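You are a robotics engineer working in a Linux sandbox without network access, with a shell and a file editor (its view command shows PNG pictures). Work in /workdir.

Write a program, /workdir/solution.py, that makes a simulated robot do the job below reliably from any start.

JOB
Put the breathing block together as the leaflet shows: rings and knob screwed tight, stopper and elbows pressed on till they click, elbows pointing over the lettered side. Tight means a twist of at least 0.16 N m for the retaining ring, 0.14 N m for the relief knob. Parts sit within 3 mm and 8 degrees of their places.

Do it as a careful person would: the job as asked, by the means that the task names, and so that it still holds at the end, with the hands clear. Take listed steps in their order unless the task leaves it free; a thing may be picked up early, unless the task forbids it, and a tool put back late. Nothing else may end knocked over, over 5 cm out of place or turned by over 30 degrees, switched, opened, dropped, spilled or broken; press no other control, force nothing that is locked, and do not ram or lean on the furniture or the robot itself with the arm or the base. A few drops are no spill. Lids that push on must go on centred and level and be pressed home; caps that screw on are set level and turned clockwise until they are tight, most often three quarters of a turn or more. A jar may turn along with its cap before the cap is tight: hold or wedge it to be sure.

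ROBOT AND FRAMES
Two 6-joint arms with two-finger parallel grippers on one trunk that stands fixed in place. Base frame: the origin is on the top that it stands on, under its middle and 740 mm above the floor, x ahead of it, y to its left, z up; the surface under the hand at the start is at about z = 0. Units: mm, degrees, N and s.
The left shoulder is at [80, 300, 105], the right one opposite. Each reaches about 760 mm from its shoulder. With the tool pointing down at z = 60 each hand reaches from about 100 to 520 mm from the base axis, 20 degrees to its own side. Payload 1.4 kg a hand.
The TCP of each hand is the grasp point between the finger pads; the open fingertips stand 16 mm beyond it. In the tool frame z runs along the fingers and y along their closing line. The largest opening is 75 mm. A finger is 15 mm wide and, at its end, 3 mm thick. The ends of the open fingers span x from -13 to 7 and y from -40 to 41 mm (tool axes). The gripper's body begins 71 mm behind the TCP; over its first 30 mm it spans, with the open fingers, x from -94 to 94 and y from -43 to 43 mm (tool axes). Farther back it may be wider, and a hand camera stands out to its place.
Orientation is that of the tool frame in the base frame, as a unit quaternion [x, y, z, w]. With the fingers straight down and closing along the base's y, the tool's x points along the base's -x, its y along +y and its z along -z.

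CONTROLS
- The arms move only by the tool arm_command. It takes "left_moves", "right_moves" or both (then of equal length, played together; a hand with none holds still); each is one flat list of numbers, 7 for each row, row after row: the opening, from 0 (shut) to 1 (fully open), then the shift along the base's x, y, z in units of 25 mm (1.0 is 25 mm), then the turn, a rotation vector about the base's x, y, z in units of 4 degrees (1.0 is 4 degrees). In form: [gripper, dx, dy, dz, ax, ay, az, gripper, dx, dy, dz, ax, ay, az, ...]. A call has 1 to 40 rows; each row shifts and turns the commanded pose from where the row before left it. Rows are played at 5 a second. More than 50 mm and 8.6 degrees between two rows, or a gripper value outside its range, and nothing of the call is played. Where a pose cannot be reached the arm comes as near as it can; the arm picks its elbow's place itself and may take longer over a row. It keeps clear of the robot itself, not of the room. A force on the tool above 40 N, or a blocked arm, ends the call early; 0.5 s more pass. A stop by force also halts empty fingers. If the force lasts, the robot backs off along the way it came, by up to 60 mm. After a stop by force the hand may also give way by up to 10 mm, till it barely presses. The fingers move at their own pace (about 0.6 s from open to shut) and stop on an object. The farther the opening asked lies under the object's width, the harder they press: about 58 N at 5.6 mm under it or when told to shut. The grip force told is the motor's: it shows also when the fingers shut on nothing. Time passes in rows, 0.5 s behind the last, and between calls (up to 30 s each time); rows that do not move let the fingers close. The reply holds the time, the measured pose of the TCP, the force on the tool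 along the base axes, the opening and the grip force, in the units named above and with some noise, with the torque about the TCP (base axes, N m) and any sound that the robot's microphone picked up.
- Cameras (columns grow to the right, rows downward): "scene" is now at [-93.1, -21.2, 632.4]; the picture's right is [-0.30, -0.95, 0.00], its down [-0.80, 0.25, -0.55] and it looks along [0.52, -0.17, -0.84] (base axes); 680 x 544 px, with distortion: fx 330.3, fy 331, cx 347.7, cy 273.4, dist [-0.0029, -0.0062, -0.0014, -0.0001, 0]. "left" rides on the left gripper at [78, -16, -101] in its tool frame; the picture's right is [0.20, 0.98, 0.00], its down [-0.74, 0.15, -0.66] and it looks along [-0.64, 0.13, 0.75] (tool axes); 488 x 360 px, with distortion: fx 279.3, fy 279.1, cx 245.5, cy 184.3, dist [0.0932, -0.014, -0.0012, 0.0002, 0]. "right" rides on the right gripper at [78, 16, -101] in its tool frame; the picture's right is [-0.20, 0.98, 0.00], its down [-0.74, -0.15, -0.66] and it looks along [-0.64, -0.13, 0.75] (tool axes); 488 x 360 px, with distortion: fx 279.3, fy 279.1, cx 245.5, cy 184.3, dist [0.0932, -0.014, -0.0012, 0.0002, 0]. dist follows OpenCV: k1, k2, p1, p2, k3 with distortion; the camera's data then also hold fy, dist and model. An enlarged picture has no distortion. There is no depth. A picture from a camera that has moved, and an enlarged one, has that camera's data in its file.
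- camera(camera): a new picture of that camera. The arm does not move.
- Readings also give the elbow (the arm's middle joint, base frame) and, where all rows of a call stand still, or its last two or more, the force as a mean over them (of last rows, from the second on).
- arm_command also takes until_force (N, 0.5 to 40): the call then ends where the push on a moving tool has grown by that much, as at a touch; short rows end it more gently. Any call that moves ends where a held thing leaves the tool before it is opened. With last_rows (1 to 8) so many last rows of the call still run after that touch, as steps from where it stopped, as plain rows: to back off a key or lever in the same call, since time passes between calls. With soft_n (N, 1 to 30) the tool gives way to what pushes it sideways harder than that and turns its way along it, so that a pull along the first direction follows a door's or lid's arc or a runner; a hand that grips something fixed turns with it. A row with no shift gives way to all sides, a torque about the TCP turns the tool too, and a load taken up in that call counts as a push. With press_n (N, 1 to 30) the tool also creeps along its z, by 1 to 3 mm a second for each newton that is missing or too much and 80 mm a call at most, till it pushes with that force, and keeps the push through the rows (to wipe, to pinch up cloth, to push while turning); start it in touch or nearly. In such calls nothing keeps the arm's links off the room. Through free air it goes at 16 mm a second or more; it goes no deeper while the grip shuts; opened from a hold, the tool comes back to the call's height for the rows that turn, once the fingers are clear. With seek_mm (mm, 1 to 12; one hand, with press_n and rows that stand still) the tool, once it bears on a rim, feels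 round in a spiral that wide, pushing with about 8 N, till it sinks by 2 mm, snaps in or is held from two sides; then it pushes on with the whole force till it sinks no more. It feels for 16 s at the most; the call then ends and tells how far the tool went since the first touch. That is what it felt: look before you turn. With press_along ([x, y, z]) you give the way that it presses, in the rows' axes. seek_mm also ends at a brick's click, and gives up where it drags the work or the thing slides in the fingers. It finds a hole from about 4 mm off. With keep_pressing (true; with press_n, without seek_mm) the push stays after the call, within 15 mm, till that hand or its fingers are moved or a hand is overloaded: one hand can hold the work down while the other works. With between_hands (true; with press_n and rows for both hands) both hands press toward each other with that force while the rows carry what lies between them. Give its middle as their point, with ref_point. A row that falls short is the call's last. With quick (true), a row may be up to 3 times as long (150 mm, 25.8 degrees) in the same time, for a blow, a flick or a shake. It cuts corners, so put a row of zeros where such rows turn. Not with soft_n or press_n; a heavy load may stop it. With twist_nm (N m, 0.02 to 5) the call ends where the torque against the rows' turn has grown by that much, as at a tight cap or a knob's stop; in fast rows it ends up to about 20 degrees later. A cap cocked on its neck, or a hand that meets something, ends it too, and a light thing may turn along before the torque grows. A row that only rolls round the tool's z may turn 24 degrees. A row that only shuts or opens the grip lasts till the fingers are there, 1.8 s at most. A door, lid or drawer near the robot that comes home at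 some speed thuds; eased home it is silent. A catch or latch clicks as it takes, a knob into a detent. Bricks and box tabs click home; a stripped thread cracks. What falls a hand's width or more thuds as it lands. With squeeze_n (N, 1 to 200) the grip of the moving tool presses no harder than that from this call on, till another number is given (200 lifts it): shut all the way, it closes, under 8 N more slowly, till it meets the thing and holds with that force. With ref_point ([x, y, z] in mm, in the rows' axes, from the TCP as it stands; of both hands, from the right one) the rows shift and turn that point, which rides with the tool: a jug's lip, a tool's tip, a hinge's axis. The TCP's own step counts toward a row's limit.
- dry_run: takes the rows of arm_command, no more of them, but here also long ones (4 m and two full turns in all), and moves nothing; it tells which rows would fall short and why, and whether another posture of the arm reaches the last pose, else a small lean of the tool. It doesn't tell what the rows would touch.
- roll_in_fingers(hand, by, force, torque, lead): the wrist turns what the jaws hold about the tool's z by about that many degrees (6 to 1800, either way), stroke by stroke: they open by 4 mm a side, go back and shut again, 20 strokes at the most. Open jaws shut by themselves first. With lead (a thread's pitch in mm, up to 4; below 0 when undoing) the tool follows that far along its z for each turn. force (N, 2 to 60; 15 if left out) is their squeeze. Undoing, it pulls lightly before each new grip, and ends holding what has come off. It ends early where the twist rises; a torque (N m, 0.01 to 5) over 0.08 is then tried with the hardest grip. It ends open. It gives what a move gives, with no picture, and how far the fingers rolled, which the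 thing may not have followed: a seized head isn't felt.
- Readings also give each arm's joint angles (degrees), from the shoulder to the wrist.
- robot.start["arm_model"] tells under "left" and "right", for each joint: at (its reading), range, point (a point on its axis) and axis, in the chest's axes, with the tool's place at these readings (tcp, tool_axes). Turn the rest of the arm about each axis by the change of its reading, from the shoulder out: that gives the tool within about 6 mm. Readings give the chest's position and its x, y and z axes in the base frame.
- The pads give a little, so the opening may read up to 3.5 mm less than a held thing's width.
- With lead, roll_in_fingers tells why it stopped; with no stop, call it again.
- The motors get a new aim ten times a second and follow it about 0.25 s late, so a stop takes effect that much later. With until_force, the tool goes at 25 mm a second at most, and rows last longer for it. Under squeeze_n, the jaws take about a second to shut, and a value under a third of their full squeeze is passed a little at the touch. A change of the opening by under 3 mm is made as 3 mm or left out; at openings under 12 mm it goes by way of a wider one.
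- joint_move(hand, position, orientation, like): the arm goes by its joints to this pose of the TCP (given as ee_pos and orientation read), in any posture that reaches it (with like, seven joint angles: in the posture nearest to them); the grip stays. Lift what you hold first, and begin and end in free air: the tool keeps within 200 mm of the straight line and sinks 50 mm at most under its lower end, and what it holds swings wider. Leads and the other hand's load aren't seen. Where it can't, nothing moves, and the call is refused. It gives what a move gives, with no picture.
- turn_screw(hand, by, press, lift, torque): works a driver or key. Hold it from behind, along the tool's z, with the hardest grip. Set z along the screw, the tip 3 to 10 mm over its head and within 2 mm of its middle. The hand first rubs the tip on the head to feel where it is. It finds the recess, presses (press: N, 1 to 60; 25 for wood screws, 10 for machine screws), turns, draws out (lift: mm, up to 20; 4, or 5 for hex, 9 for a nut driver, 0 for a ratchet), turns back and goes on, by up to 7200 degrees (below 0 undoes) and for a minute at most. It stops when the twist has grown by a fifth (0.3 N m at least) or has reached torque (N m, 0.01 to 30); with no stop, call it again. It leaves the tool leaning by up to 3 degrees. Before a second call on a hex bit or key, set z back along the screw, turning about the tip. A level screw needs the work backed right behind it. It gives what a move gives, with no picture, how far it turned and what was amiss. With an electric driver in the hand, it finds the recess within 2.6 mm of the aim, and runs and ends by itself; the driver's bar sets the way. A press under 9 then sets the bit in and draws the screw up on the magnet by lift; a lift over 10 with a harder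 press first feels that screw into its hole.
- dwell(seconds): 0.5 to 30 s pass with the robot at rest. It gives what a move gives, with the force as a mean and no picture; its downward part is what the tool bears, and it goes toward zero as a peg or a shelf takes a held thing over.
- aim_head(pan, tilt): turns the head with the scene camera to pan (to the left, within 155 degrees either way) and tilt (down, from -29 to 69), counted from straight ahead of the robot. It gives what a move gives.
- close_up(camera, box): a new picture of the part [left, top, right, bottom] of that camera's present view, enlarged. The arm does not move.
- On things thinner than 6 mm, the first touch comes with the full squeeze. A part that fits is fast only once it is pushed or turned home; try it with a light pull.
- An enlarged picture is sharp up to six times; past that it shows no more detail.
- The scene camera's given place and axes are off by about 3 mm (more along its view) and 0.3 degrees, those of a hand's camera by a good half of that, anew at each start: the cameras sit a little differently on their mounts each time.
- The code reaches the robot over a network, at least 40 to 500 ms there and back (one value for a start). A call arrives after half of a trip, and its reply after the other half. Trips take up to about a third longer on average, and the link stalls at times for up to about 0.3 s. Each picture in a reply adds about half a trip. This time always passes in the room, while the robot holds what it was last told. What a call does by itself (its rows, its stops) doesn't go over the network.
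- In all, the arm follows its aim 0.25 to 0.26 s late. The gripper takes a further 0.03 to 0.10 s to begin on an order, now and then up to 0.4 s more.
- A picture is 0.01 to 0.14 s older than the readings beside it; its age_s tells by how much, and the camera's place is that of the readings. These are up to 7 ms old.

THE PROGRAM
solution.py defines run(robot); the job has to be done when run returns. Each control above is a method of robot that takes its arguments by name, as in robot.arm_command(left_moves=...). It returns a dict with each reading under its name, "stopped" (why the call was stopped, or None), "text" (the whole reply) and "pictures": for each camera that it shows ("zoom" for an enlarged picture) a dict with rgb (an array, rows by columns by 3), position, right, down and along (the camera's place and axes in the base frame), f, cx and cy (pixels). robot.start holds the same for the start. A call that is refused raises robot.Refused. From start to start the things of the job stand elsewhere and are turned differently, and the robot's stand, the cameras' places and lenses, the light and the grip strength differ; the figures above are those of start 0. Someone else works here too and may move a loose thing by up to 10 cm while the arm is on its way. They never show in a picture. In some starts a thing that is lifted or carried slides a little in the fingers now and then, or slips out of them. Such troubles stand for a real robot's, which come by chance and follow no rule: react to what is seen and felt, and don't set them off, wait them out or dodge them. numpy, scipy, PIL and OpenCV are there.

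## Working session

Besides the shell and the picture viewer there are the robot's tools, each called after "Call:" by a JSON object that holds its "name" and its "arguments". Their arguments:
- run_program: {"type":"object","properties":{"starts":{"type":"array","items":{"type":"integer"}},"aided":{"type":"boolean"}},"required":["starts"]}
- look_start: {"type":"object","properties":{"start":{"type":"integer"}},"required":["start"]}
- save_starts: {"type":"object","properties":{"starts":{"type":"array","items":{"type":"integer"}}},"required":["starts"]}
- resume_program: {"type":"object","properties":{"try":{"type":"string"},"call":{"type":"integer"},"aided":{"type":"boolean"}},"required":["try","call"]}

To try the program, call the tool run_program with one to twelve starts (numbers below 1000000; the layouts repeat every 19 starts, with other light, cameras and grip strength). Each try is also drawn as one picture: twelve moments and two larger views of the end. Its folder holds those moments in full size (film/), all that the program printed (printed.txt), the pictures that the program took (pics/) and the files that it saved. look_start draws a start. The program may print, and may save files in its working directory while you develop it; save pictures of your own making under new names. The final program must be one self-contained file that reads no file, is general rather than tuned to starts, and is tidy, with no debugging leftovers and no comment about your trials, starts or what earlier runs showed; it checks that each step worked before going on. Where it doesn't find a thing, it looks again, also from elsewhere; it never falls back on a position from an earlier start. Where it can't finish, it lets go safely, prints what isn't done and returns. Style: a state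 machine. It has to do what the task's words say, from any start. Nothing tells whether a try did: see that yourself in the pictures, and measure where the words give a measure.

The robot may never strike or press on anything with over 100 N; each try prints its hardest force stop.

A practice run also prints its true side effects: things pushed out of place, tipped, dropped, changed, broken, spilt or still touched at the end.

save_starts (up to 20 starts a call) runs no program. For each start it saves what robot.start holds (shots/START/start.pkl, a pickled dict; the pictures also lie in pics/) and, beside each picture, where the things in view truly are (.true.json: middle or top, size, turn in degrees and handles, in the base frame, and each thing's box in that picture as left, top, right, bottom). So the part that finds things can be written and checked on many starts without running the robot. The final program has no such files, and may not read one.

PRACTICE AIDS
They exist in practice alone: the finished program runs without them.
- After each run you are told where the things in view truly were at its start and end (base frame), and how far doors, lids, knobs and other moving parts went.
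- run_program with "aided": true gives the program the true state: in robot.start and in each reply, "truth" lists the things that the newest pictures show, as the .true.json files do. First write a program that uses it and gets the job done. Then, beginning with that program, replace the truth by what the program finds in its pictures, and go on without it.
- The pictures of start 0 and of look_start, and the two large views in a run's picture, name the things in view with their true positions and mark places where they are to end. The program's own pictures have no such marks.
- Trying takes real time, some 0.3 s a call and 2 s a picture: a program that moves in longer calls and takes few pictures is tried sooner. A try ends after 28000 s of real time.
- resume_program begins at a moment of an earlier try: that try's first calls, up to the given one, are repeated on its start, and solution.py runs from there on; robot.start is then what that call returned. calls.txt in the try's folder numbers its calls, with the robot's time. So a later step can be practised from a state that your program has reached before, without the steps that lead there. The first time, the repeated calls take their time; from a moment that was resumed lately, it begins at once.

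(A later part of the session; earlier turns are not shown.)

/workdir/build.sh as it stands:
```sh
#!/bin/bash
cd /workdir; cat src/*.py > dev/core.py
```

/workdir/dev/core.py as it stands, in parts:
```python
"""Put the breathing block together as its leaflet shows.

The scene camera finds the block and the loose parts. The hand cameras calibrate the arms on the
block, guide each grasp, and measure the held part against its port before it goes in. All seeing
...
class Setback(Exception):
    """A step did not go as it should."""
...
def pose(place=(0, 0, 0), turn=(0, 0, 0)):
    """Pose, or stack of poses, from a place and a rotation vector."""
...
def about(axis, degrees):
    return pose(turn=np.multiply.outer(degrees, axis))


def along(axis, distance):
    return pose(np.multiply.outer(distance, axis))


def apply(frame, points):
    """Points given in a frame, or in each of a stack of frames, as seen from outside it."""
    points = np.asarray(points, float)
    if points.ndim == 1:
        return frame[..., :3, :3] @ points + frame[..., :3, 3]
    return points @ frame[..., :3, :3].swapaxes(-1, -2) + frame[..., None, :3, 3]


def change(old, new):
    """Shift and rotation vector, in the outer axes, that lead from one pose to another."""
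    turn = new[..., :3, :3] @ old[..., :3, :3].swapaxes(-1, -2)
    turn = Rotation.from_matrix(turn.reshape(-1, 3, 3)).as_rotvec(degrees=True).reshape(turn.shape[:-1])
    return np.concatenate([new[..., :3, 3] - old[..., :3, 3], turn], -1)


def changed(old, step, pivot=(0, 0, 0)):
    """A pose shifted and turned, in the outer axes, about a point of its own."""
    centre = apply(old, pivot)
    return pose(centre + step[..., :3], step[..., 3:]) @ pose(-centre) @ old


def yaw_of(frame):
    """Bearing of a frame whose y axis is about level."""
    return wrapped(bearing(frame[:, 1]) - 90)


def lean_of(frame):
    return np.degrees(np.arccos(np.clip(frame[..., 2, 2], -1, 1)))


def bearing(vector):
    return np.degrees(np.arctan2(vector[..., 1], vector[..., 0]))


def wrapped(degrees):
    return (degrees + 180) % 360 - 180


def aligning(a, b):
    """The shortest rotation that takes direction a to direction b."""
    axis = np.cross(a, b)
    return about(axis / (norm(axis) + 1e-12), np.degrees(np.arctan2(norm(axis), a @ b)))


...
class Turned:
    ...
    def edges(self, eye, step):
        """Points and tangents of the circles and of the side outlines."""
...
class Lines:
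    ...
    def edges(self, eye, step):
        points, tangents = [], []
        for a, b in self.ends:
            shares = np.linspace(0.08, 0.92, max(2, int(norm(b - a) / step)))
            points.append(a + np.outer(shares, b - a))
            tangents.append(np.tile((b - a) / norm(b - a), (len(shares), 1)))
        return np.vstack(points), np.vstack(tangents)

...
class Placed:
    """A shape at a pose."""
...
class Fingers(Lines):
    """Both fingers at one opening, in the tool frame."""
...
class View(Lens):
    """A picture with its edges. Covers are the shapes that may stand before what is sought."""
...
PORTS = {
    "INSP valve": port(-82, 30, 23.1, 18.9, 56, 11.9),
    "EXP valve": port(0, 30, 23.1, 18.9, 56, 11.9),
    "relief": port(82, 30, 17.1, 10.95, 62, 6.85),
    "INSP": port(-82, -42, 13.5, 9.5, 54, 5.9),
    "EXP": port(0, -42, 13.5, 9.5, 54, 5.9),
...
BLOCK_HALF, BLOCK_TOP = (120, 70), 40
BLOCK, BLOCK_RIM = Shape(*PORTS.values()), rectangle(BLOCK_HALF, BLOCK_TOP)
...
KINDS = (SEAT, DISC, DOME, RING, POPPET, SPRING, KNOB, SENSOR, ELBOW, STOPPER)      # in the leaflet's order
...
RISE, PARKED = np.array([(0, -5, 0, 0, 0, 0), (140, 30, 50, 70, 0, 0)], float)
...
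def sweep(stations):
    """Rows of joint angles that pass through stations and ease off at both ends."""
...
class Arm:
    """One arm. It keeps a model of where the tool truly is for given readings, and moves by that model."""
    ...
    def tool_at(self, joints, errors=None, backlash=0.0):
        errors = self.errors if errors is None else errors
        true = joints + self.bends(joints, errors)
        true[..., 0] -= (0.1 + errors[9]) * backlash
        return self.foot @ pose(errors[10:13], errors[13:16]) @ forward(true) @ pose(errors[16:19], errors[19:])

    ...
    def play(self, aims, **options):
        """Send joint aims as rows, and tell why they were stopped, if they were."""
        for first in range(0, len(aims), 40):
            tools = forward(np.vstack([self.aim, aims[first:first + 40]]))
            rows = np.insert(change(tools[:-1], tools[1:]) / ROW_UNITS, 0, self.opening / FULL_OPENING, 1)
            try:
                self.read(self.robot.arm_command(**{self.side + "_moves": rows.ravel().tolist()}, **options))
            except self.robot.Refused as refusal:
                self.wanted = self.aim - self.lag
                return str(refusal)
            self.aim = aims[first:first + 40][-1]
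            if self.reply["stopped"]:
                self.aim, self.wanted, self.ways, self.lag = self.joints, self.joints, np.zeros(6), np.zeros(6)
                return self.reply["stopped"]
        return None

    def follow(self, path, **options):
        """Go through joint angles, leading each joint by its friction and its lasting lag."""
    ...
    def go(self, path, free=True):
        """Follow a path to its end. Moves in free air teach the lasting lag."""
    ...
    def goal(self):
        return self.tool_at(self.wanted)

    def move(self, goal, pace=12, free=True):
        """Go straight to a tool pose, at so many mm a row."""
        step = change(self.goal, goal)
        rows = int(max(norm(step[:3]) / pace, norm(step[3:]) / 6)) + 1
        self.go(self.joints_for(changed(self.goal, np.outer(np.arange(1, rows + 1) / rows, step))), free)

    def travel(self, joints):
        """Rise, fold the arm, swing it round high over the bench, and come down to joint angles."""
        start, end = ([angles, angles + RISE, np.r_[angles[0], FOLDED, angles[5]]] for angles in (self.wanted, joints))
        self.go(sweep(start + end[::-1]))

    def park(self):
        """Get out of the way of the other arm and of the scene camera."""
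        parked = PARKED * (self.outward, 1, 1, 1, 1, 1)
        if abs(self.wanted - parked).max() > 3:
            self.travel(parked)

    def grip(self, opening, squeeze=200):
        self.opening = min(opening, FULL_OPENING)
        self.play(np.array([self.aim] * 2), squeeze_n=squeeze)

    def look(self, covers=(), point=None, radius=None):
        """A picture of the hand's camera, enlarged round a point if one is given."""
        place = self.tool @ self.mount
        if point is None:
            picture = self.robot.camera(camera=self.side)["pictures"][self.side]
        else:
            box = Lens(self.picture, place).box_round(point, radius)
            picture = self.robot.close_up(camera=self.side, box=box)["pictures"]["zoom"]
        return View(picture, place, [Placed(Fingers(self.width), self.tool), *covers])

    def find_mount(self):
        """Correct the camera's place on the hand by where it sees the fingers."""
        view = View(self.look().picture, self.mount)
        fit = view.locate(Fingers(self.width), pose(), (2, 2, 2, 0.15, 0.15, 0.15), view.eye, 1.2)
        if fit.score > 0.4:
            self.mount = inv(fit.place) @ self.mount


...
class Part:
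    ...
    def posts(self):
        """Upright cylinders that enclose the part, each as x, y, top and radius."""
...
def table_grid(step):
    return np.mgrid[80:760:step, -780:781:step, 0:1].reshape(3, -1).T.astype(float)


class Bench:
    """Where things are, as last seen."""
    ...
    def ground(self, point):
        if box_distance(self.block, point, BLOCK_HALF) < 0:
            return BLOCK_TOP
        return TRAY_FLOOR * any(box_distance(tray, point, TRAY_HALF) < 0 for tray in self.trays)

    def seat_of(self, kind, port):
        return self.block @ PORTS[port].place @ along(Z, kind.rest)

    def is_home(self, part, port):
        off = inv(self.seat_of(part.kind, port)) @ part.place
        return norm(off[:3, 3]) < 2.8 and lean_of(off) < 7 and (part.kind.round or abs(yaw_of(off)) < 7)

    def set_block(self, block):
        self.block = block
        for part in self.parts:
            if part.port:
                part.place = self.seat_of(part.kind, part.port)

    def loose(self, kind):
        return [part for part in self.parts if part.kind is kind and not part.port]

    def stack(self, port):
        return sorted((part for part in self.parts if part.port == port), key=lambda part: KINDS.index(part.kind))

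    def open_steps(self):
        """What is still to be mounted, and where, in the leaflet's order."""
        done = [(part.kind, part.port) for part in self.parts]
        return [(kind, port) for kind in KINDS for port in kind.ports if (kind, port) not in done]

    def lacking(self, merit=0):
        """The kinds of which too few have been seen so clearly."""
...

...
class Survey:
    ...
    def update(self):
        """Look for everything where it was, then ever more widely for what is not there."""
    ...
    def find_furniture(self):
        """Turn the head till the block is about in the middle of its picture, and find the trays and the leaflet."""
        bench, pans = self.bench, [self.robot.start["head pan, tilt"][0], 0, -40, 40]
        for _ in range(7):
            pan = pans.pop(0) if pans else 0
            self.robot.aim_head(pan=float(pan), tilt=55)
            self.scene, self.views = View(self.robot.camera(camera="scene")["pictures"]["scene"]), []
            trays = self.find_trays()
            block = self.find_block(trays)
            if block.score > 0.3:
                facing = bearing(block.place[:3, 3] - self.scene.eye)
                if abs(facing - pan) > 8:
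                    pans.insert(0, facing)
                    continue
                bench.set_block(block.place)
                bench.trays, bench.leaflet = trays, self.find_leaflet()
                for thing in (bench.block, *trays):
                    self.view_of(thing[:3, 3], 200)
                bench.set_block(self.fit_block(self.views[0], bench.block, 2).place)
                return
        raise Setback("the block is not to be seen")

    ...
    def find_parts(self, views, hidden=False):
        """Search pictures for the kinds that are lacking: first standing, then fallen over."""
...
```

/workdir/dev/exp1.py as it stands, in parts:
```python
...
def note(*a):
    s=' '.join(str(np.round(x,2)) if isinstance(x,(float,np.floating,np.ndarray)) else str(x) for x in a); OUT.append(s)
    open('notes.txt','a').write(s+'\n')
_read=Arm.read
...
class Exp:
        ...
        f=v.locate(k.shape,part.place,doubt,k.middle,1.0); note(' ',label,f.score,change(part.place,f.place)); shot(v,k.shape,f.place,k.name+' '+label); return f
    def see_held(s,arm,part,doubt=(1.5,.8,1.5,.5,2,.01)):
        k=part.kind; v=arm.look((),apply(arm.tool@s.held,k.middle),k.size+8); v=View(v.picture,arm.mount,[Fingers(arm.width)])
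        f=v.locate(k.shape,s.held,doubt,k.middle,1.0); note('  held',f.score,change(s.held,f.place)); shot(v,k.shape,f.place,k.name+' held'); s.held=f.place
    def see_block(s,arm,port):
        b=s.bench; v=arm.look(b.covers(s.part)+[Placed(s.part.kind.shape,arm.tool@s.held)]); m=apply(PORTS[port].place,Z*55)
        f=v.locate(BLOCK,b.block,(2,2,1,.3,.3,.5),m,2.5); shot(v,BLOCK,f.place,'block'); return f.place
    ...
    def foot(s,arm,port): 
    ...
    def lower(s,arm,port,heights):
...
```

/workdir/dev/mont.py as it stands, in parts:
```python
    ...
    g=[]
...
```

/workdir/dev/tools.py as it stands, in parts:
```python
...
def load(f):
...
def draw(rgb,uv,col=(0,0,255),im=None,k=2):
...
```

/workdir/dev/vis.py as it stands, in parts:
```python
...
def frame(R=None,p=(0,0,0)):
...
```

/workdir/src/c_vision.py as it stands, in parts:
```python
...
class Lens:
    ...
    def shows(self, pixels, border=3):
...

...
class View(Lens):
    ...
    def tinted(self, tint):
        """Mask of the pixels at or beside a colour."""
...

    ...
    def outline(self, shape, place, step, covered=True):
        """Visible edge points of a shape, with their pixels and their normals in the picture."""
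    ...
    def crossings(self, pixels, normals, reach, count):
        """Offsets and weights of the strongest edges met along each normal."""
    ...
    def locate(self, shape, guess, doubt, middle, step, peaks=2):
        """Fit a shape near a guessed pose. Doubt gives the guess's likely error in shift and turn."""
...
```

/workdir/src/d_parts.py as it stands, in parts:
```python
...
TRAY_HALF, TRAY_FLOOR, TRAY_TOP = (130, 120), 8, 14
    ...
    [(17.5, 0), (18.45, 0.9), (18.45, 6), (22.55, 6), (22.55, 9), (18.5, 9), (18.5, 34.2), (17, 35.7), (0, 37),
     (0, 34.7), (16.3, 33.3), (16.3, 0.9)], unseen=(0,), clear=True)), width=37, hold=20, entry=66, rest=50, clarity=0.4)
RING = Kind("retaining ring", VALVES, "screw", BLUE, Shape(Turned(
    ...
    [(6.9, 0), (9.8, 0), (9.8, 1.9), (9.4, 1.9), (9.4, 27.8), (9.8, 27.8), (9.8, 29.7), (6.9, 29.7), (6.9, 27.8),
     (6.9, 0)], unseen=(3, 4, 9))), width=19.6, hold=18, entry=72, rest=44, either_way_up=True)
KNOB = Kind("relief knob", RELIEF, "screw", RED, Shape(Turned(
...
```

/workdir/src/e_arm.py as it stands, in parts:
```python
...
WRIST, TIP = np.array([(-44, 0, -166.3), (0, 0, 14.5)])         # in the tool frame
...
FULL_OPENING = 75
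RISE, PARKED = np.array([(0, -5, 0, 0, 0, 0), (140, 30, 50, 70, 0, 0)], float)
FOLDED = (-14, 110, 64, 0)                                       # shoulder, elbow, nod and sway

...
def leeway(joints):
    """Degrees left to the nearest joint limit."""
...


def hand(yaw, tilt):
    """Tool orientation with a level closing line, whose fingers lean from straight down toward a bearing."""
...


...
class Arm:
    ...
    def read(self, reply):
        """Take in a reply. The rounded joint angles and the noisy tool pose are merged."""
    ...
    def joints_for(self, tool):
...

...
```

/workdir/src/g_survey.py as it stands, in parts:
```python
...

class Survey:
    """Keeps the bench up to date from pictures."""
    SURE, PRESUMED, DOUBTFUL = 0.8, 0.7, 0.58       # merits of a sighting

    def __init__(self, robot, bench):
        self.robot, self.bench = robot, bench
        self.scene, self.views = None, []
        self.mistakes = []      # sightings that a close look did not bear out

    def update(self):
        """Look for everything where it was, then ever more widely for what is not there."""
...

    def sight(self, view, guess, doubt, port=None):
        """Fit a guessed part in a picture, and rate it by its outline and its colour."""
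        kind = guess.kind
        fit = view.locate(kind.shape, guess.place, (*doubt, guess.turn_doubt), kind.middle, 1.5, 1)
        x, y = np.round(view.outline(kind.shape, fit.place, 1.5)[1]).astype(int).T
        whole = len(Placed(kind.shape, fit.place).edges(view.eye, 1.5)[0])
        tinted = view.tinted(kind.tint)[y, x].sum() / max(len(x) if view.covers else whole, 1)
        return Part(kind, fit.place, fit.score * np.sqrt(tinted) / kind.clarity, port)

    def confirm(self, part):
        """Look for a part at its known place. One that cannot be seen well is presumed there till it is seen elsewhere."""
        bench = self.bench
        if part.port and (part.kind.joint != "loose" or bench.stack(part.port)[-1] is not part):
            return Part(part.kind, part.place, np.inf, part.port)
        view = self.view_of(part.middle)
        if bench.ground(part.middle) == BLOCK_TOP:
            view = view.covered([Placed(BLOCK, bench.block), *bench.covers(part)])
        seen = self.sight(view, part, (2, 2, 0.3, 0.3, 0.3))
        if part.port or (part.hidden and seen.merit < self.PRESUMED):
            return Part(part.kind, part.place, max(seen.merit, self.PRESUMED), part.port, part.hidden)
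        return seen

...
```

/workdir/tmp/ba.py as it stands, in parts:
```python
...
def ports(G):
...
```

```bash
cd /workdir && python3 - <<'E'
p='/workdir/src/c_vision.py'; s=open(p).read()
s+='''
    def support(self, shape, place, tint, step):
        """How well a placed shape is borne out by its colour, and by edges on all of its sides."""
        _, pixels, normals = self.outline(shape, place, step)
        if len(pixels) < 20 or not self.shows(self.pixels(Placed(shape, place).edges(self.eye, step)[0])).mean() > 0.7:
            return 0.0
        offsets, weights = self.crossings(pixels, normals, 3, 2)
        pulls = (weights * np.exp(-offsets ** 2)).max(1)
        outward = normals * np.sign(((pixels - pixels.mean(0)) * normals).sum(1, keepdims=True))
        sides = (bearing(outward) // 45 % 8).astype(int)
        counts = np.bincount(sides)
        shares = (np.bincount(sides, pulls) + pulls.mean()) / (counts + 1)
        x, y = np.round(pixels).astype(int).T
        return float(np.sqrt(self.tinted(tint)[y, x].mean()) / np.mean(1 / (shares + 0.02)))
'''
open(p,'w').write(s)
p='/workdir/src/g_survey.py'; s=open(p).read()
a=s.index('    def sight('); b=s.index('    def confirm')
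s=s[:a]+s[b:]
s=s.replace('''class Survey:''','''def sight(view, guess, doubt, step=1.5, peaks=1):
    """Fit a guessed part in a picture. Doubt gives its likely error in shift and in turn about x and y."""
    kind = guess.kind
    fit = view.locate(kind.shape, guess.place, (*doubt, guess.turn_doubt)[:6], kind.middle, step, peaks)
    return Part(kind, fit.place, view.support(kind.shape, fit.place, kind.tint, step) / kind.clarity)


class Survey:''').replace("self.sight(","sight(").replace("0.8, 0.7, 0.58","0.78, 0.7, 0.6")
open(p,'w').write(s)
p='/workdir/src/d_parts.py'; s=open(p).read()
s=s.replace("clarity=0.4)","clarity=0.37)").replace("rest=44, either","rest=44, clarity=0.55, either")
open(p,'w').write(s)
p='/workdir/src/e_arm.py'; s=open(p).read()
s=s.replace("FOLDED = (-14, 110, 64, 0) ","FOLDED = (-12, 97, 68, 0)  ")
open(p,'w').write(s)
E
cat > src/h_plan.py <<'E'


# ---------------------------------------------------------------------------------- planning

YAWS, TILTS = np.arange(0, 360, 10), np.arange(-50, 56, 5)
HOVER = 22          # of the fingertips over a part before it is gripped, and of a part over its port
SLACK = 13          # by which the fingers open wider than a part


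def gripper_points(opening):
    """Points on the outside of the gripper, in the tool frame."""
    points = [(x, opening / 2 + y, z) for x, z in ((7.2, 12.6), (0, 14.5), (-7, 16.5)) for y in (0, 3)]
    for z, far, thickness in ((6, -12, 4), (-1, -15, 5), (-8, -21, 6), (-15, -28, 8), (-23, -35, 11),
                              (-31, -42, 14), (-44, -67, 20), (-58, -94, 30)):
        points += [(x, opening / 2 + y, z) for x in np.linspace(8, far, 2 - far // 30) for y in (0, thickness)]
    points += [(x, y, z) for x in (-94, -44, 12) for y in (14, 43) for z in (-62, -120, -180)]
    points += [(x, y, z) for x in (40, 63, 94) for y in (10, 32) for z in (-84, -118)]
    return np.r_[points, np.multiply(points, (1, -1, 1))]


def grip_width(part):
    return 2 * part.kind.radius if abs(part.lean) > 115 else part.kind.width


def grip_turns(part):
    """The bearings of the hand, counted from a part's yaw, at which the fingers fit round it."""
    if 0 < abs(part.lean) < 160:
        return np.array([0, 180])
    return YAWS if part.kind.round else np.array([-90, 75, 90, 105])


def grasp(part, turn, tilt):
    """The tool pose that grips a part, or a stack of them."""
    kind, point = part.kind, apply(part.place, Z * part.kind.hold)
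    if part.lean:
        point = apply(part.place, Z * (kind.hold + 3 if abs(part.lean) < 115 else 3))
        point[2] = max(point[2] - 8, lowest(kind, part.place) + 2.5)
    turn, tilt = np.broadcast_arrays(turn, tilt)
    corner = 7.3 * abs(np.sin(np.radians(tilt - 15)))       # by which the fingertip's lower corner leads
    return pose(point + np.multiply.outer(corner, Z)) @ hand(yaw_of(part.place) + turn, tilt) @ pose(-TIP)


def lowest(kind, place):
    radii, heights = kind.body.profile.T
    return place[2, 3] + (heights * place[2, 2] - radii * norm(place[2, :2])).min()


def stroke_lengths(costs):
    """For each of the yaws, through how many degrees the hand can turn clockwise from it."""
    free = np.array([np.roll(costs < np.inf, steps, 0) for steps in range(1, 22)])
    return 10 * free.cumprod(0).sum(0)


@dataclass
class Plan:
    """An arm takes a part, to mount it on a port or else to stand it in a handier place."""
    cost: float
    arm: Arm = None
    part: Part = None
    turn: float = 0
    tilt: float = 0
    port: str = None
    stand: np.ndarray = None


class Planner:
    """Weighs hand poses by how near they come to things and to the arm's limits."""
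    RELAY = 5       # the cost of handling a part once more

    def __init__(self, bench, arms):
        self.bench, self.arms = bench, arms
        self.random, self.variety = np.random.default_rng(0), 0

    def strain(self, arm, tools, opening, rise, without):
        """Cost of each tool pose, to be reached from straight above. It is infinite where that can't be done."""
        joints = arm.joints_for(tools)
        room = np.minimum(leeway(joints), leeway(arm.joints_for(along(Z, rise) @ tools)))
        costs, able = np.full(room.shape, np.inf), room > 1.5
        if able.any():
            shell = gripper_points(opening)
            points, reach = apply(tools[able], shell), norm(shell[:, ::2] - TIP[::2], axis=1)
            floor = min(self.bench.ground(tools[able][0, :3, 3]), TRAY_FLOOR)
            gaps = np.minimum(self.bench.distance(points, without), points[..., 2] - floor + 99 * (reach < 30))
            gaps -= 0.04 * reach
            gaps = np.stack([gaps[:, reach < 30].min(1), gaps[:, reach >= 30].min(1)])
            costs[able] = (np.where(gaps > 0, 8 * np.exp(-gaps / 4), np.inf).sum(0) + 4 * np.exp(-room[able] / 6)
                           + ((joints[able][:, 4:] / (50, 130)) ** 2).sum(1))
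        return costs + self.variety * self.random.random(costs.shape)

    def grip_costs(self, arm, part, place=None):
        """Costs by turn and tilt of the hand at a part, or at another place of that part."""
        there = part if place is None else Part(part.kind, place)
        rise = part.kind.height - part.kind.hold + HOVER
        return self.strain(arm, grasp(there, grip_turns(there)[:, None], TILTS), grip_width(there) + SLACK, rise, [part])

    def port_costs(self, arm, part, port, tools):
        """Costs of tool poses, listed by yaw, that hold a part at home on its port."""
        kind = part.kind
        costs = self.strain(arm, tools, kind.width + 9, kind.entry - kind.rest + 13, [part, *self.bench.stack(port)])
        if kind.joint == "screw":
            strokes = stroke_lengths(costs)
            costs = np.where(strokes >= 40, 0.3 * costs + 500 / (strokes + 1), np.inf)
        return costs

    def mount_costs(self, arm, part, port):
        """Costs by turn and tilt of mounting a part."""
        home = Part(part.kind, self.bench.seat_of(part.kind, port))
        costs = self.port_costs(arm, part, port, grasp(home, grip_turns(home)[:, None], TILTS))
        costs += ((TILTS - 5) / 14) ** 2
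        return costs.min(0, keepdims=True) if part.kind.round else costs

    def plan(self, kind, ports):
        """The next thing to do so that all loose parts of a kind get onto these ports."""
        parts, direct = self.bench.loose(kind), {}
        picks = {(arm, part): self.grip_costs(arm, part) for arm, part in product(self.arms, parts)}
        mounts = {(arm, part, port): self.mount_costs(arm, part, port)
                  for arm, part, port in product(self.arms, parts, ports)}
        for (arm, part, port), mount in mounts.items():
            costs = picks[arm, part] + (np.inf if part.lean else mount)
            turn, tilt = np.unravel_index(costs.argmin(), costs.shape)
            direct[arm, part, port] = Plan(costs.min(), arm, part, grip_turns(part)[turn], TILTS[tilt], port)

        def with_the_rest(plan):
            rest = [other.cost for other in direct.values() if other.part is not plan.part and other.port != plan.port]
            return min(plan.cost, 1000) + 0.9 * min([25, *rest])

        best = min(direct.values(), key=with_the_rest)
        if best.cost > 2 * self.RELAY:
            relays = [self.relay(part, {arm: picks[arm, part] for arm in self.arms},
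                                 {arm: np.min([mounts[arm, part, port] for port in ports], 0) for arm in self.arms})
                      for part in parts]
            best = min(best, *relays, key=lambda plan: plan.cost)
        return best

    def relay(self, part, picks, mounts):
        """The best way to stand a part upright where it can be gripped well for mounting."""
        best, kind = Plan(np.inf), part.kind
        taker = min(self.arms, key=lambda arm: mounts[arm].min())
        for giver in (arm for arm in self.arms if picks[arm].min() < np.inf):
            turns = grip_turns(part)
            upright_tilts = TILTS + part.lean * np.sign(np.cos(np.radians(turns)))[:, None]
            still_leaning = abs(wrapped(upright_tilts[..., None] - TILTS))
            for spot, yaw in product(self.free_spots(part, giver, taker), YAWS[:1] if kind.round else YAWS[::3]):
                stand = pose(spot, Z * yaw)
                put = self.grip_costs(giver, part, stand)
                onward = ((put if taker is giver else self.grip_costs(taker, part, stand)) + mounts[taker]).min()
                put = put.min(0) if kind.round or part.lean else put[:, None]
                costs = picks[giver][..., None] + put + self.lean_cost(still_leaning) + (TILTS / 40) ** 2
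                turn, tilt, _ = np.unravel_index(costs.argmin(), costs.shape)
                if costs.min() + onward + self.RELAY < best.cost:
                    best = Plan(costs.min() + onward + self.RELAY, giver, part, turns[turn], TILTS[tilt], stand=stand)
        return best

    @staticmethod
    def lean_cost(degrees):
        return degrees / 2 + (degrees / 6) ** 2

    def free_spots(self, part, giver, taker):
        """Roomy places on the trays, or on the table between the things and the arms, near to both arms."""
        bench = self.bench
        hull = cv2.convexHull(np.float32([thing[:2, 3] for thing in (bench.block, *bench.trays, *bench.feet)]))
        spots = np.array([spot + Z * bench.ground(spot) for spot in table_grid(20) if spot[0] > 130])
        spots = spots[[z == TRAY_FLOOR or (z == 0 and cv2.pointPolygonTest(hull, (x, y), False) > 0) for x, y, z in spots]]
        room = bench.distance(spots, [part]) - part.kind.radius
        costs = np.where(room > 15, 20 * np.exp(-room / 25) + (spots[:, 2] == 0), np.inf)
        for arm in (giver, taker):
            costs += ((norm(spots - arm.foot[:3, 3], axis=1) - 310) / 120) ** 4
        for _ in range(4):
            spot = spots[costs.argmin()]
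            if costs.min() < np.inf:
                yield spot
            costs[norm(spots - spot, axis=1) < 70] = np.inf

    def outlooks(self, arm, point, count):
        """Joint angles, as unlike as may be, from which the hand's camera sees a point from well clear of things."""
        yaw, tilt, distance = self.random.uniform((-100, -15, 180), (100, 30, 460), (2000, 3)).T
        tools = hand(bearing(point - arm.foot[:3, 3]) + yaw, tilt)
        tools[:, :3, 3] = point - (tools @ arm.mount @ along(Z, distance))[:, :3, 3]
        joints = arm.joints_for(tools)
        able = np.flatnonzero((leeway(joints) > 3) & (tools[:, 2, 3] > 125))
        able = able[self.bench.distance(apply(tools[able], gripper_points(FULL_OPENING))).min(1, initial=99) > 45]
        joints = joints[able[np.argsort(distance[able])[:45]]]
        chosen = list(joints[:1])
        while 0 < len(chosen) < count:
            chosen.append(joints[norm((joints[:, None] - chosen) / (8, 10, 15, 10, 12, 50), axis=2).min(1).argmax()])
        return sorted(chosen, key=lambda angles: angles[5])
E
./build.sh; python3 - <<'E'
import pickle,json,glob
T=pickle.load(open('/workdir/tmp/truth.pkl','rb'))
for s in T: print(s,len(T[s]),[t['name'][-12:] for t in T[s] if 'tray' in t['name'] or 'leaf' in t['name']],end='; ')
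E
```

```text
0 16 []; 1 16 []; 2 16 ['k valve tray']; 3 16 []; 4 16 []; 5 16 []; 6 16 ['k valve tray']; 7 16 []; 8 16 []; 9 16 []; 10 16 []; 11 16 ['k valve tray']; 12 16 []; 13 16 []; 14 16 []; 15 16 []; 16 16 ['lock leaflet', 'k valve tray']; 17 16 ['k valve tray']; 18 16 ['ittings tray']; 
```

```bash
cd /workdir && cat > src/i_job.py <<'E'


# ---------------------------------------------------------------------------------- the job

State = Enum("State", "SURVEY CALIBRATE SEARCH CHOOSE APPROACH GRASP SET_DOWN CARRY ALIGN INSERT SCREW PRESS "
                      "RELEASE CHECK RECOVER FINISH DONE")


class Job:
    """The state machine. Each state is a method that returns the next state, or raises a Setback."""
    SEEN = 0.5                      # least merit of a part in a close look
    TOUCH, SHOVE = 5.5, 33          # upward force that tells a touch, and the most that a press fit is given
    SNUG, TIGHT = 0.13, 0.33        # twists as read, which have the joints' friction in them
    PITCH, THREAD = 2.4, 7.3        # of the screw caps, and how far over their rest they meet the thread
    NUDGES = ((0, 0), (0, 0), (1.3, 0), (-1.3, 0), (0, 1.3), (0, -1.3))
    SETBACKS_A_STEP = 10

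    def __init__(self, robot):
        self.arms = [Arm(robot, side) for side in ("left", "right")]
        self.bench = Bench([arm.foot for arm in self.arms])
        self.surveyor, self.planner = Survey(robot, self.bench), Planner(self.bench, self.arms)
        self.plan = self.arm = self.part = None
        self.held = None        # pose of the gripped part in the tool frame
        self.hover = None       # height at which the lowered tool is clear of things again
        self.block = None       # the block as the working hand sees it
        self.spin = 0           # yaw of the gripped part on its port
        self.misses = self.setbacks = 0
        self.sought, self.fewest_open = [], np.inf

    def run(self):
        state = State.SURVEY
        while state is not State.DONE:
            try:
                state = getattr(self, state.name.lower())()
            except Setback as setback:
                print(f"{state.name}: {setback}")
                self.setbacks += 1
                state = State.RECOVER if self.setbacks < 2 * self.SETBACKS_A_STEP else State.FINISH

    # ------------------------------------------------------------------ looking round and choosing

    def survey(self):
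        for arm in self.arms:
            arm.park()
        if self.setbacks > self.SETBACKS_A_STEP:
            return State.FINISH
        self.surveyor.update()
        return State.CHOOSE if all(arm.calibrated for arm in self.arms) else State.CALIBRATE

    def calibrate(self):
        """Learn where an arm truly is, from how its camera sees the block in several postures."""
        arm, block = next(arm for arm in self.arms if not arm.calibrated), self.bench.block
        looks = []
        for joints in self.planner.outlooks(arm, apply(block, Z * 50), 6):
            if looks:
                arm.go(sweep([arm.wanted, (arm.wanted + joints) / 2 + RISE, joints]))
            else:
                arm.travel(joints)
                arm.find_mount()
            looks.append((arm.joints, arm.backlash, arm.tool, arm.look(self.bench.covers())))
        for shift, turn, count in ((20, 3, 1), (6, 1.5, 3), (3, 1, 6), (2, 0.5, 6)):
            sightings = []
            for joints, backlash, tool, view in looks:
                guess = tool @ inv(arm.tool_at(joints, backlash=backlash)) @ block
                fit = view.locate(BLOCK, guess, (shift, shift, min(shift, 12), turn, turn, turn), Z * 50, 3, 3)
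                sightings.append((fit.score, (joints, backlash, block @ inv(fit.place) @ tool)))
            sightings = [sighting for score, sighting in sorted(sightings, key=lambda s: -s[0])[:count] if score > 0.22]
            misses = arm.calibrate(sightings) if sightings else []
        if looks and (len(misses) < 4 or np.median(misses) > 1.5):
            arm.errors *= 0
            raise Setback(f"the {arm.side} hand does not see the block well")
        arm.calibrated = True
        return State.SURVEY

    def search(self):
        """Look with the hand cameras for parts that the scene camera does not show."""
        bench = self.bench
        for thing, shift in product((*bench.trays, bench.block), (X * -90, X * 90)):
            point = thing[:3, 3] + shift
            arm = min(self.arms, key=lambda arm: abs(norm(point - arm.foot[:3, 3]) - 300))
            for joints in self.planner.outlooks(arm, point, 2) if bench.lacking() else ():
                arm.travel(joints)
                self.surveyor.find_parts([arm.look()], hidden=True)
            arm.park()
        return State.CHOOSE

    def choose(self):
        steps = self.bench.open_steps()
        if len(steps) < self.fewest_open:
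            self.fewest_open, self.setbacks = len(steps), 0
        if not steps:
            return State.FINISH
        kind = steps[0][0]
        lacking, sought, self.sought = self.bench.lacking(), self.sought, self.bench.lacking()
        if lacking and lacking != sought:
            return State.SEARCH
        if not self.bench.loose(kind):
            self.setbacks += 3
            raise Setback(f"no {kind.name} is to be seen")
        self.planner.variety = max(self.setbacks - 1, 0)
        self.plan = self.planner.plan(kind, [port for other, port in steps if other is kind])
        if self.plan.cost == np.inf:
            raise Setback(f"no hand can get at the {kind.name}")
        self.arm, self.part = self.plan.arm, self.plan.part
        return State.APPROACH

    # ------------------------------------------------------------------ taking a part

    def approach(self):
        rise = self.rise() + HOVER
        self.arm.opening = min(grip_width(self.part) + 2 * SLACK, FULL_OPENING)
        self.arm.travel(self.arm.joints_for(self.at_part(rise)))
        self.hover = self.arm.goal[2, 3]
        self.see_part((5, 5, 2, 1, 1))
        self.arm.opening = min(grip_width(self.part) + SLACK, FULL_OPENING)
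        self.arm.move(self.at_part(self.rise() + 3))
        self.see_part((1.5, 1.5, 1, 0.3, 0.3))
        return State.GRASP

    def grasp(self):
        arm, part = self.arm, self.part
        for rise in (self.rise() - 4, 3, 0):
            arm.move(self.at_part(rise), 5, free=False)
            if rise > 3 and arm.force[2] > self.TOUCH:
                raise Setback(f"the fingers met something beside the {part.kind.name}")
        arm.grip(0, 20)
        held = inv(arm.tool) @ part.place
        axis = held[:3, 2] * (1, 0, 1)
        self.held = pose(held[:3, 3] * (1, 0, 1)) @ aligning(held[:3, 2], axis / norm(axis)) @ pose(-held[:3, 3]) @ held
        self.feel_held()
        arm.move(along(Z, self.hover - arm.goal[2, 3]) @ arm.goal, 8)
        self.see_held()
        self.hover, self.misses = None, 0
        return State.CARRY if self.plan.port else State.SET_DOWN

    def set_down(self):
        """Stand the gripped part on its planned spot, as nearly upright as the hand can."""
        arm, kind, stand = self.arm, self.part.kind, self.plan.stand
        tools = hand(YAWS[:, None] + 0 * TILTS, TILTS + (self.upright_tilt() + 2.5) % 5 - 2.5)
        places = tools @ self.held
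        tools[..., :3, 3] = stand[:3, 3] - apply(places, kind.middle) * (1, 1, 0)
        tools[..., 2, 3] -= [lowest(kind, place) for place in places[0]]
        costs = self.planner.strain(arm, tools, arm.width + SLACK, self.rise() + HOVER, [self.part])
        costs += self.planner.lean_cost(lean_of(places))
        if not kind.round:
            costs += (wrapped(bearing(places[..., 1]) - bearing(stand[:, 1])) / 6) ** 2
        if costs.min() == np.inf:
            raise Setback(f"the {kind.name} can't be stood there")
        tool = tools[np.unravel_index(costs.argmin(), costs.shape)]
        arm.travel(arm.joints_for(along(Z, self.rise() + HOVER) @ tool))
        self.hover = arm.goal[2, 3]
        self.see_held()
        tool = along(Z, stand[2, 3] - lowest(kind, tool @ self.held)) @ tool
        arm.move(along(Z, 6) @ tool)
        unloaded = arm.force[2]
        for rise in np.arange(4, -7, -1.5):
            arm.move(along(Z, rise) @ tool, free=False)
            if arm.force[2] > max(unloaded + 2.5, 3.5):
                break
        self.part.place, self.part.hidden = along(Z, stand[2, 3] - lowest(kind, tool @ self.held)) @ tool @ self.held, False
        self.let_go()
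        self.setbacks += 0.5
        print(f"The {kind.name} is set down for a new grip.")
        return State.SURVEY

    # ------------------------------------------------------------------ mounting it

    def carry(self):
        arm, kind = self.arm, self.part.kind
        self.block, spins = self.bench.block, YAWS if kind.round else np.array([0, -2, 2])
        costs = self.planner.port_costs(arm, self.part, self.plan.port, self.at_port(kind.rest, spins))
        if costs.min() == np.inf:
            raise Setback(f"the {kind.name} can't be mounted in this grip")
        self.spin = spins[np.argmin(costs + (0 if kind.round else abs(spins)))]
        arm.travel(arm.joints_for(self.at_port(kind.entry + 13)))
        self.hover = arm.goal[2, 3]
        self.see_block()
        self.see_held()
        return State.ALIGN

    def align(self):
        """Come down over the port in steps, measuring the port and the part anew after each."""
        for gap in (7, 3):
            self.arm.move(self.at_port(self.part.kind.entry + gap), 6)
            self.see_held()
            self.see_block()
        off = norm(self.foot()[:2])
        if off > 3:
            return self.try_again(f"the {self.part.kind.name} is {off:.0f} mm off its port")
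        return State.INSERT

    def insert(self):
        """Lower the part till it is all but home, or till it stands on something."""
        arm, kind = self.arm, self.part.kind
        tips = apply(self.at_port(0), gripper_points(0))[:, 2].min()
        end = {"loose": max(kind.rest + 1, PORTS[self.plan.port].top + 1.5 - tips),
               "screw": kind.rest + self.THREAD + 1, "press": kind.rest + 5}[kind.joint]
        height = kind.entry + 3
        for stage in np.linspace(kind.entry - 3.5, min(end, kind.entry - 4), 2 + int((kind.entry - end) / 8)):
            arm.go(arm.joints_for(self.at_port(np.linspace(height, stage, 5)[1:])), free=False)
            height = stage
            if arm.force[2] > self.TOUCH or self.foot()[2] > height + 3:
                if self.foot()[2] < end + 1.5:
                    break
                return self.try_again(f"the {kind.name} stands {self.foot()[2] - kind.rest:.0f} mm high")
        return {"loose": State.RELEASE, "screw": State.SCREW, "press": State.PRESS}[kind.joint]

    def screw(self):
        """Turn the cap clockwise under a light push, stroke by stroke, till it is tight."""
        arm, kind = self.arm, self.part.kind
        self.misses, first, turned, snug = 0, self.spin, 0, 0
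        tools = self.at_port(kind.rest, first + YAWS)
        stroke = stroke_lengths(self.planner.strain(arm, tools, kind.width + 9, self.THREAD,
                                                    [self.part, *self.bench.stack(self.plan.port)]))[0]

        def height(angle):
            return kind.rest + np.maximum(self.THREAD - self.PITCH * angle / 360, 0)

        while turned < 2000:
            arm.grip(0, 40)
            self.feel_held()
            while first - self.spin < max(stroke, 30):
                angles = np.linspace(0, min(7 if snug else 70, max(stroke, 30) - first + self.spin), 2 if snug else 12)[1:]
                stopped = arm.follow(arm.joints_for(self.at_port(height(turned + angles) - 2, self.spin - angles)),
                                     **({} if snug else {"twist_nm": 0.15}))
                angle = wrapped(self.spin - yaw_of(inv(self.block) @ arm.goal @ self.held))
                self.spin, turned = self.spin - angle, turned + max(angle, 3)
                if snug and arm.moment[2] > self.TIGHT:
                    print(f"The {kind.name} reads {arm.moment[2]:.2f} N m after {turned:.0f} degrees.")
                    arm.move(self.at_port(self.foot()[2], yaw_of(inv(self.block) @ arm.tool @ self.held)), free=False)
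                    return State.RELEASE
                snug = 8 if stopped or arm.moment[2] > self.SNUG else max(snug - 1, 0)
                if first - self.spin > stroke - 1:
                    break
            arm.grip(kind.width + 10)
            spins = np.linspace(self.spin, first, 2 + int((first - self.spin) / 7.5))[1:]
            arm.go(arm.joints_for(self.at_port(height(turned), spins)))
            self.spin = first
        raise Setback(f"the {kind.name} does not get tight")

    def press(self):
        """Push the part down with a hard grip till it clicks."""
        arm, kind = self.arm, self.part.kind
        arm.grip(0)
        for height in np.arange(kind.rest + 2, kind.rest - 40, -3):
            arm.move(self.at_port(height), free=False)
            clicked = arm.reply.get("heard") in ("snap", "click")
            if clicked or arm.force[2] > self.SHOVE:
                break
        arm.move(self.at_port(kind.rest), 4, free=False)
        if not clicked:
            return self.try_again(f"the {kind.name} did not click")
        return State.RELEASE

    def release(self):
        self.hover = max(self.hover, self.arm.goal[2, 3] + self.rise() + 5)
        self.let_go()
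        return State.CHECK

    def check(self):
        """See whether the part sits where it should."""
        bench, part, port = self.bench, self.part, self.plan.port
        part.place = bench.seat_of(part.kind, port)
        self.see_block()
        home = Part(part.kind, self.block @ inv(bench.block) @ part.place)
        view = self.arm.look([Placed(BLOCK, self.block), *bench.covers(part)], home.middle, part.kind.size + 12)
        seen = sight(view, home, (0.5, 0.5, 3, 2, 2), 1, 2)
        part.place = bench.block @ inv(self.block) @ seen.place
        if seen.merit < self.SEEN or not bench.is_home(part, port):
            raise Setback(f"the {part.kind.name} does not sit right on the {port} port")
        part.port = port
        print(f"The {part.kind.name} is on the {port} port.")
        return State.SURVEY

    # ------------------------------------------------------------------ setbacks and the end

    def recover(self):
        """Draw the hand back. A part that it still holds goes back to where it came from."""
        arm = self.arm
        if self.held is not None and arm.width > grip_width(self.part) - 5 and self.plan.cost < np.inf:
            spot = self.part.middle * (1, 1, 0)
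            if self.bench.ground(spot) == BLOCK_TOP:
                spot = next(self.planner.free_spots(self.part, arm, arm)) * (1, 1, 0)
            self.plan = Plan(np.inf, stand=pose(spot + Z * self.bench.ground(spot), Z * yaw_of(self.part.place)))
            self.withdraw()
            return State.SET_DOWN
        if self.held is not None:
            self.let_go()
        self.withdraw()
        return State.SURVEY

    def finish(self):
        steps = self.bench.open_steps()
        for kind, port in steps:
            print(f"Not done: the {kind.name} on the {port} port.")
        if not steps:
            print("The breathing block is put together.")
        return State.DONE

    # ------------------------------------------------------------------ helpers of the states

    def rise(self):
        """How far the fingertips reach down past the top of the part."""
        kind = self.part.kind
        return max(post[2] for post in self.part.posts()) - lowest(kind, self.part.place) - (
            2.5 if self.part.lean else kind.hold)

    def at_part(self, rise):
        return along(Z, rise) @ grasp(self.part, self.plan.turn, self.plan.tilt)

    def upright_tilt(self):
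        """The tilt of the hand at which the gripped part is upright."""
        return np.degrees(np.arctan2(-self.held[0, 2], -self.held[2, 2]))

    def at_port(self, height, spin=None):
        """The tool pose that holds the part's foot at a height over its port. Each miss shifts the aim a little."""
        tool = (self.block @ PORTS[self.plan.port].place @ along(Z, height)
                @ about(Z, self.spin if spin is None else spin) @ inv(self.held))
        return tool @ pose((*self.NUDGES[self.misses], 0))

    def foot(self):
        """Where the foot of the gripped part is, from the table under its port."""
        return (inv(self.block @ PORTS[self.plan.port].place) @ self.arm.tool @ self.held)[:3, 3]

    def try_again(self, trouble):
        if self.misses + 1 == len(self.NUDGES):
            raise Setback(trouble)
        print(f"Lifting to try again: {trouble}.")
        self.arm.move(along(Z, self.hover - self.arm.goal[2, 3]) @ self.arm.goal, 5)
        self.misses += 1
        self.see_held()
        return State.ALIGN

    def see_part(self, doubt):
        part = self.part
        covers = [Placed(BLOCK, self.bench.block), *self.bench.covers(part)]
        seen = sight(self.arm.look(covers, part.middle, part.kind.size + 2 * doubt[0] + 6), part, doubt, 1, 3)
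        if seen.merit < self.SEEN:
            part.hidden = False
            self.surveyor.mistakes.append(copy(part))
            raise Setback(f"the {part.kind.name} is not where it was")
        part.place = seen.place

    def feel_held(self):
        if abs(self.arm.width + 1 - grip_width(self.part)) > 4:
            raise Setback(f"the fingers are {self.arm.width:.0f} mm apart, which does not fit the {self.part.kind.name}")

    def see_held(self):
        """Measure how the part sits in the fingers. If it is not about where it was, it may have slid."""
        arm, kind = self.arm, self.part.kind
        self.feel_held()
        picture = arm.look((), apply(arm.tool @ self.held, kind.middle), kind.size + 10).picture
        view, guess = View(picture, arm.mount, [Fingers(arm.width)]), Part(kind, self.held)
        turn = 0 if kind.round else 2
        seen = sight(view, guess, (1.5, 0.8, 1.5, 0.5, 2, turn), 1, 2)
        slid = max((sight(view, Part(kind, changed(self.held, np.r_[0, 0, 0, Y * lean], Z * kind.hold)),
                          (4, 1, 5, 2, 6, 2 * turn), 1, 2) for lean in (-12, 0, 12)), key=lambda part: part.merit)
        seen = slid if slid.merit > 1.15 * seen.merit else seen
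        if seen.merit < 0.7 * self.SEEN:
            raise Setback(f"the {kind.name} does not sit in the fingers as it should")
        self.held = seen.place

    def see_block(self):
        gripped = self.held is not None
        covers = self.bench.covers(self.part if gripped else None)
        covers += [Placed(self.part.kind.shape, self.arm.tool @ self.held)] if gripped else []
        middle = apply(PORTS[self.plan.port].place, Z * 55)
        fit = self.arm.look(covers).locate(BLOCK, self.block, (2, 2, 0.7, 0.3, 0.3, 0.5), middle, 2.5)
        if fit.score < 0.22:
            raise Setback("the block is not where it was")
        self.block = fit.place

    def let_go(self):
        self.arm.grip(max(self.arm.width, grip_width(self.part)) + 9)
        self.held = None
        self.withdraw()

    def withdraw(self):
        """Go straight up from among the things."""
        hover, self.hover = self.hover, None
        if hover is not None:
            self.arm.move(along(Z, hover - self.arm.goal[2, 3]) @ self.arm.goal, 6)


def run(robot):
    Job(robot).run()
E
cat > dev/dbg.py <<'E'
from core import *
import core, pickle, time, traceback, os
from tools import draw, mont
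np.set_printoptions(precision=2,suppress=True,linewidth=200)
N=[0]; BEN=[]; J=[None]; T0=time.time(); ST=['']
def fmt(x):
    if isinstance(x,np.ndarray): return '['+' '.join('%.1f'%v for v in x.ravel())+']'
    return '%.2f'%x if isinstance(x,(float,np.floating)) else str(x)
def note(*a): open('notes.txt','a').write(' '.join(map(fmt,a))+'\n')
def shot(view,shape,place,label,extra=None):
    os.makedirs('ov',exist_ok=True); N[0]+=1
    im=draw(view.picture['rgb'],view.outline(shape,place,1.5)[1],k=1); cv2.putText(im,'%d %s'%(N[0],label),(4,350),0,.5,(0,0,255)); cv2.imwrite('ov/%03d.jpg'%N[0],im)
    pic=dict(view.picture); pic['rgb']=cv2.imencode('.jpg',pic['rgb'],[1,97])[1]
    pickle.dump((pic,view.place,view.covers,place,label,extra),open('ov/%03d.pkl'%N[0],'wb')); return '#%d'%N[0]
_sight=core.sight; LAST=[]
def sight2(view,guess,*a,**k):
    p=_sight(view,guess,*a,**k)
    if ST[0] not in ('survey','search'): LAST.append((view,guess.place,p))
    return p
core.sight=sight2
_loc=View.locate; LB=[]
def loc(self,shape,guess,*a,**k):
    f=_loc(self,shape,guess,*a,**k)
    if shape is BLOCK: LB[:]=[(self,guess,f)]
    return f
View.locate=loc
def after(cls,name,post,pre=None):
    f=getattr(cls,name)
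    def g(self,*a,**k):
        if pre: pre(self,*a,**k)
        r=None
        try: r=f(self,*a,**k); return r
        finally:
            try: post and post(self,r,*a,**k)
            except Exception: note('dbg error',traceback.format_exc())
    setattr(cls,name,g)
CALLS=[0]
for st in State:
    n=st.name.lower()
    if hasattr(Job,n):
        def pre(self,n=n): ST[0]=n; J[0]=self; note(n.upper(),'call',CALLS[0],'t',max(a.reply['t'] for a in self.arms),'real',int(time.time()-T0))
        after(Job,n,None,pre)
def p_part(self,r,*a):
    v,g,p=LAST[-1]; note('  part',p.merit,change(g,p.place),shot(v,p.kind.shape,p.place,p.kind.name+' part',g)); LAST.clear()
after(Job,'see_part',p_part)
def p_held(self,r):
    if not LAST: return
    v,g,p=LAST[0]; note('  held',' '.join('%.2f'%x[2].merit for x in LAST),change(g,self.held),'w',self.arm.width,shot(v,p.kind.shape,self.held,p.kind.name+' held',g)); LAST.clear()
after(Job,'see_held',p_held,lambda s:LAST.clear())
def p_block(self,r):
    v,g,f=LB[0]; P=PORTS[self.plan.port].place@along(Z,55); note('  block',f.score,change(g@P,f.place@P),'foot',self.foot() if self.held is not None else '',shot(v,BLOCK,f.place,'block',g))
after(Job,'see_block',p_block)
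def p_check(self,r):
    if not LAST: return
    v,g,p=LAST[0]; note('  check',p.kind.name,p.merit,change(g,p.place),shot(v,p.kind.shape,p.place,p.kind.name+' check',g)); LAST.clear()
after(Job,'check',p_check,lambda s:LAST.clear())
def p_play(self,r,aims,**k):
    j=J[0]
    if ST[0] in ('insert','screw','press','align') and j.held is not None: note('   ',j.foot(),'F',self.force,'M',self.moment[2],'spin',int(j.spin),'w',self.width,r or '',self.reply.get('heard') or '')
    elif ST[0] in ('grasp','set_down') or r or self.reply.get('heard') or norm(change(self.goal,self.tool)[:3])>4: note('    miss',change(self.goal,self.tool)[:3],'z',apply(self.tool,TIP)[2],'F',self.force,'w',self.width,r or '',self.reply.get('heard') or '')
after(Arm,'play',p_play)
after(Arm,'calibrate',lambda s,r,x:note('  cal',s.side,r,s.errors if len(x)>3 else ''))
def p_update(self,r):
    b=self.bench; BEN.append((b.block,b.trays,b.leaflet,[(KINDS.index(p.kind),p.place,p.merit,p.port) for p in b.parts])); pickle.dump(BEN,open('bench.pkl','wb'))
    if b.block is not None: note('  block',b.block[:2,3],yaw_of(b.block),len(b.trays),b.leaflet is not None,'views',len(self.views),'weak',[(p.kind.name,round(p.merit,2),round(p.lean),p.port) for p in b.parts if p.merit<.78 or p.lean],'lack',[k.name for k in b.lacking()])
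after(Survey,'update',p_update)
def p_plan(self,r,*a):
    if r and r.arm: note('  PLAN',r.part.kind.name,r.arm.side,'cost',r.cost,'at',r.part.middle,'turn',r.turn,'tilt',r.tilt,r.port,r.stand[:3,3] if r.stand is not None else '')
after(Planner,'plan',p_plan)
class Count:
    def __init__(s,r): s._r=r
    def __getattr__(s,n):
        a=getattr(s._r,n)
        if n in ('arm_command','camera','close_up','aim_head','dwell','dry_run'): CALLS[0]+=1
        return a
def run(robot):
    try: core.run(Count(robot))
    except Exception: note(traceback.format_exc()); raise
core.print=lambda *a:(note('>>',*a),None if str(a[0]).startswith('The') and 'together' not in a[0] else print(*a))
E
./build.sh; cat > solution.py <<'E'
import sys; sys.path.insert(0,'/workdir/dev')
from dbg import run
E
cat > tmp/pl1.py <<'E'
import sys; sys.path.insert(0,'dev')
from core import *
from tools import *
class R: start=pickle.load(open('shots/0/start.pkl','rb'))
def benches():
    F=pickle.load(open('tmp/furn.pkl','rb')); C=pickle.load(open('tmp/cands1.pkl','rb')); B={}
    for s in (3,4,9,13): B[s]=(F[s][1],F[s][0],F[s][2],[(k,P,m,None) for s2,f,k,P,m,kept in C if s2==s and kept])
    for f in sorted(glob.glob('runs/*/bench.pkl')):
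        b=pickle.load(open(f,'rb'))[0]
        if len(b[3])==16 and not any(p[3] for p in b[3]): B[int(f.split('start')[1].split('/')[0])%19]=b
    return B
if __name__=='__main__':
  B=benches()
  for s in list(map(int,sys.argv[1:])) or sorted(B):
    j=Job(R); b=j.bench; b.block,b.trays,b.leaflet,ps=B[s]; b.parts=[Part(KINDS[k],P,m,port) for k,P,m,port in ps]; o=[]; t0=time.time()
    for it in range(45):
        st=b.open_steps()
        if not st: break
        k=st[0][0]; p=j.planner.plan(k,[q for kk,q in st if kk is k])
        if p.cost==np.inf:
            o.append('!!!NO '+k.name); q=b.loose(k)[0]; q.port=st[0][1]; b.set_block(b.block); continue
        o.append('%s%s%s%d:%.0f'%(p.part.kind.name.split()[1][:4],'>' if p.port else '~',p.arm.side[0].upper(),p.tilt,p.cost))
        if p.port: p.part.port=p.port; b.set_block(b.block)
        else: p.part.place=p.stand
    print(s,'%ds'%(time.time()-t0),' '.join(o),flush=True)
E
python3 tmp/pl1.py 3 4 & python3 tmp/pl1.py 9 13; wait
```

```text
9 9s seat>R10:7 seat>R15:8 disc>R15:1 disc>L15:2 dome>R10:1 dome>R20:2 ring>R5:4 ring>L15:6 !!!NO relief poppet !!!NO relief spring knob>R5:3 sens>R10:6 sens>L15:6 elbo>L15:3 elbo>R10:4 stop>R15:4
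3 10s seat>R10:8 seat>R20:8 disc>R20:4 disc>R40:12 dome>R15:1 dome>R20:2 ring>R10:4 ring>R25:8 !!!NO relief poppet !!!NO relief spring knob>R25:6 sens>R20:7 sens>L20:8 elbo>R20:6 elbo~R35:10 elbo>L25:4 stop~R50:22 stop>R10:3
13 8s seat>R10:8 seat>L10:8 disc>R15:1 disc>L15:2 dome>R10:1 dome>L15:1 ring>R5:3 ring>L5:4 !!!NO relief poppet !!!NO relief spring knob>R5:5 sens>L10:6 sens~R-5:69 sens>R15:6 elbo>L10:4 elbo~R5:9 elbo>R15:2 stop>R15:3
4 8s seat>R10:7 seat>L10:8 disc>R10:1 disc>L15:2 dome>L10:1 dome>R15:1 ring>R5:3 ring>L5:3 !!!NO relief poppet !!!NO relief spring knob>R20:7 sens>R10:6 sens~L45:21 sens>R10:6 elbo>L15:2 elbo>R10:2 stop>R10:5
```

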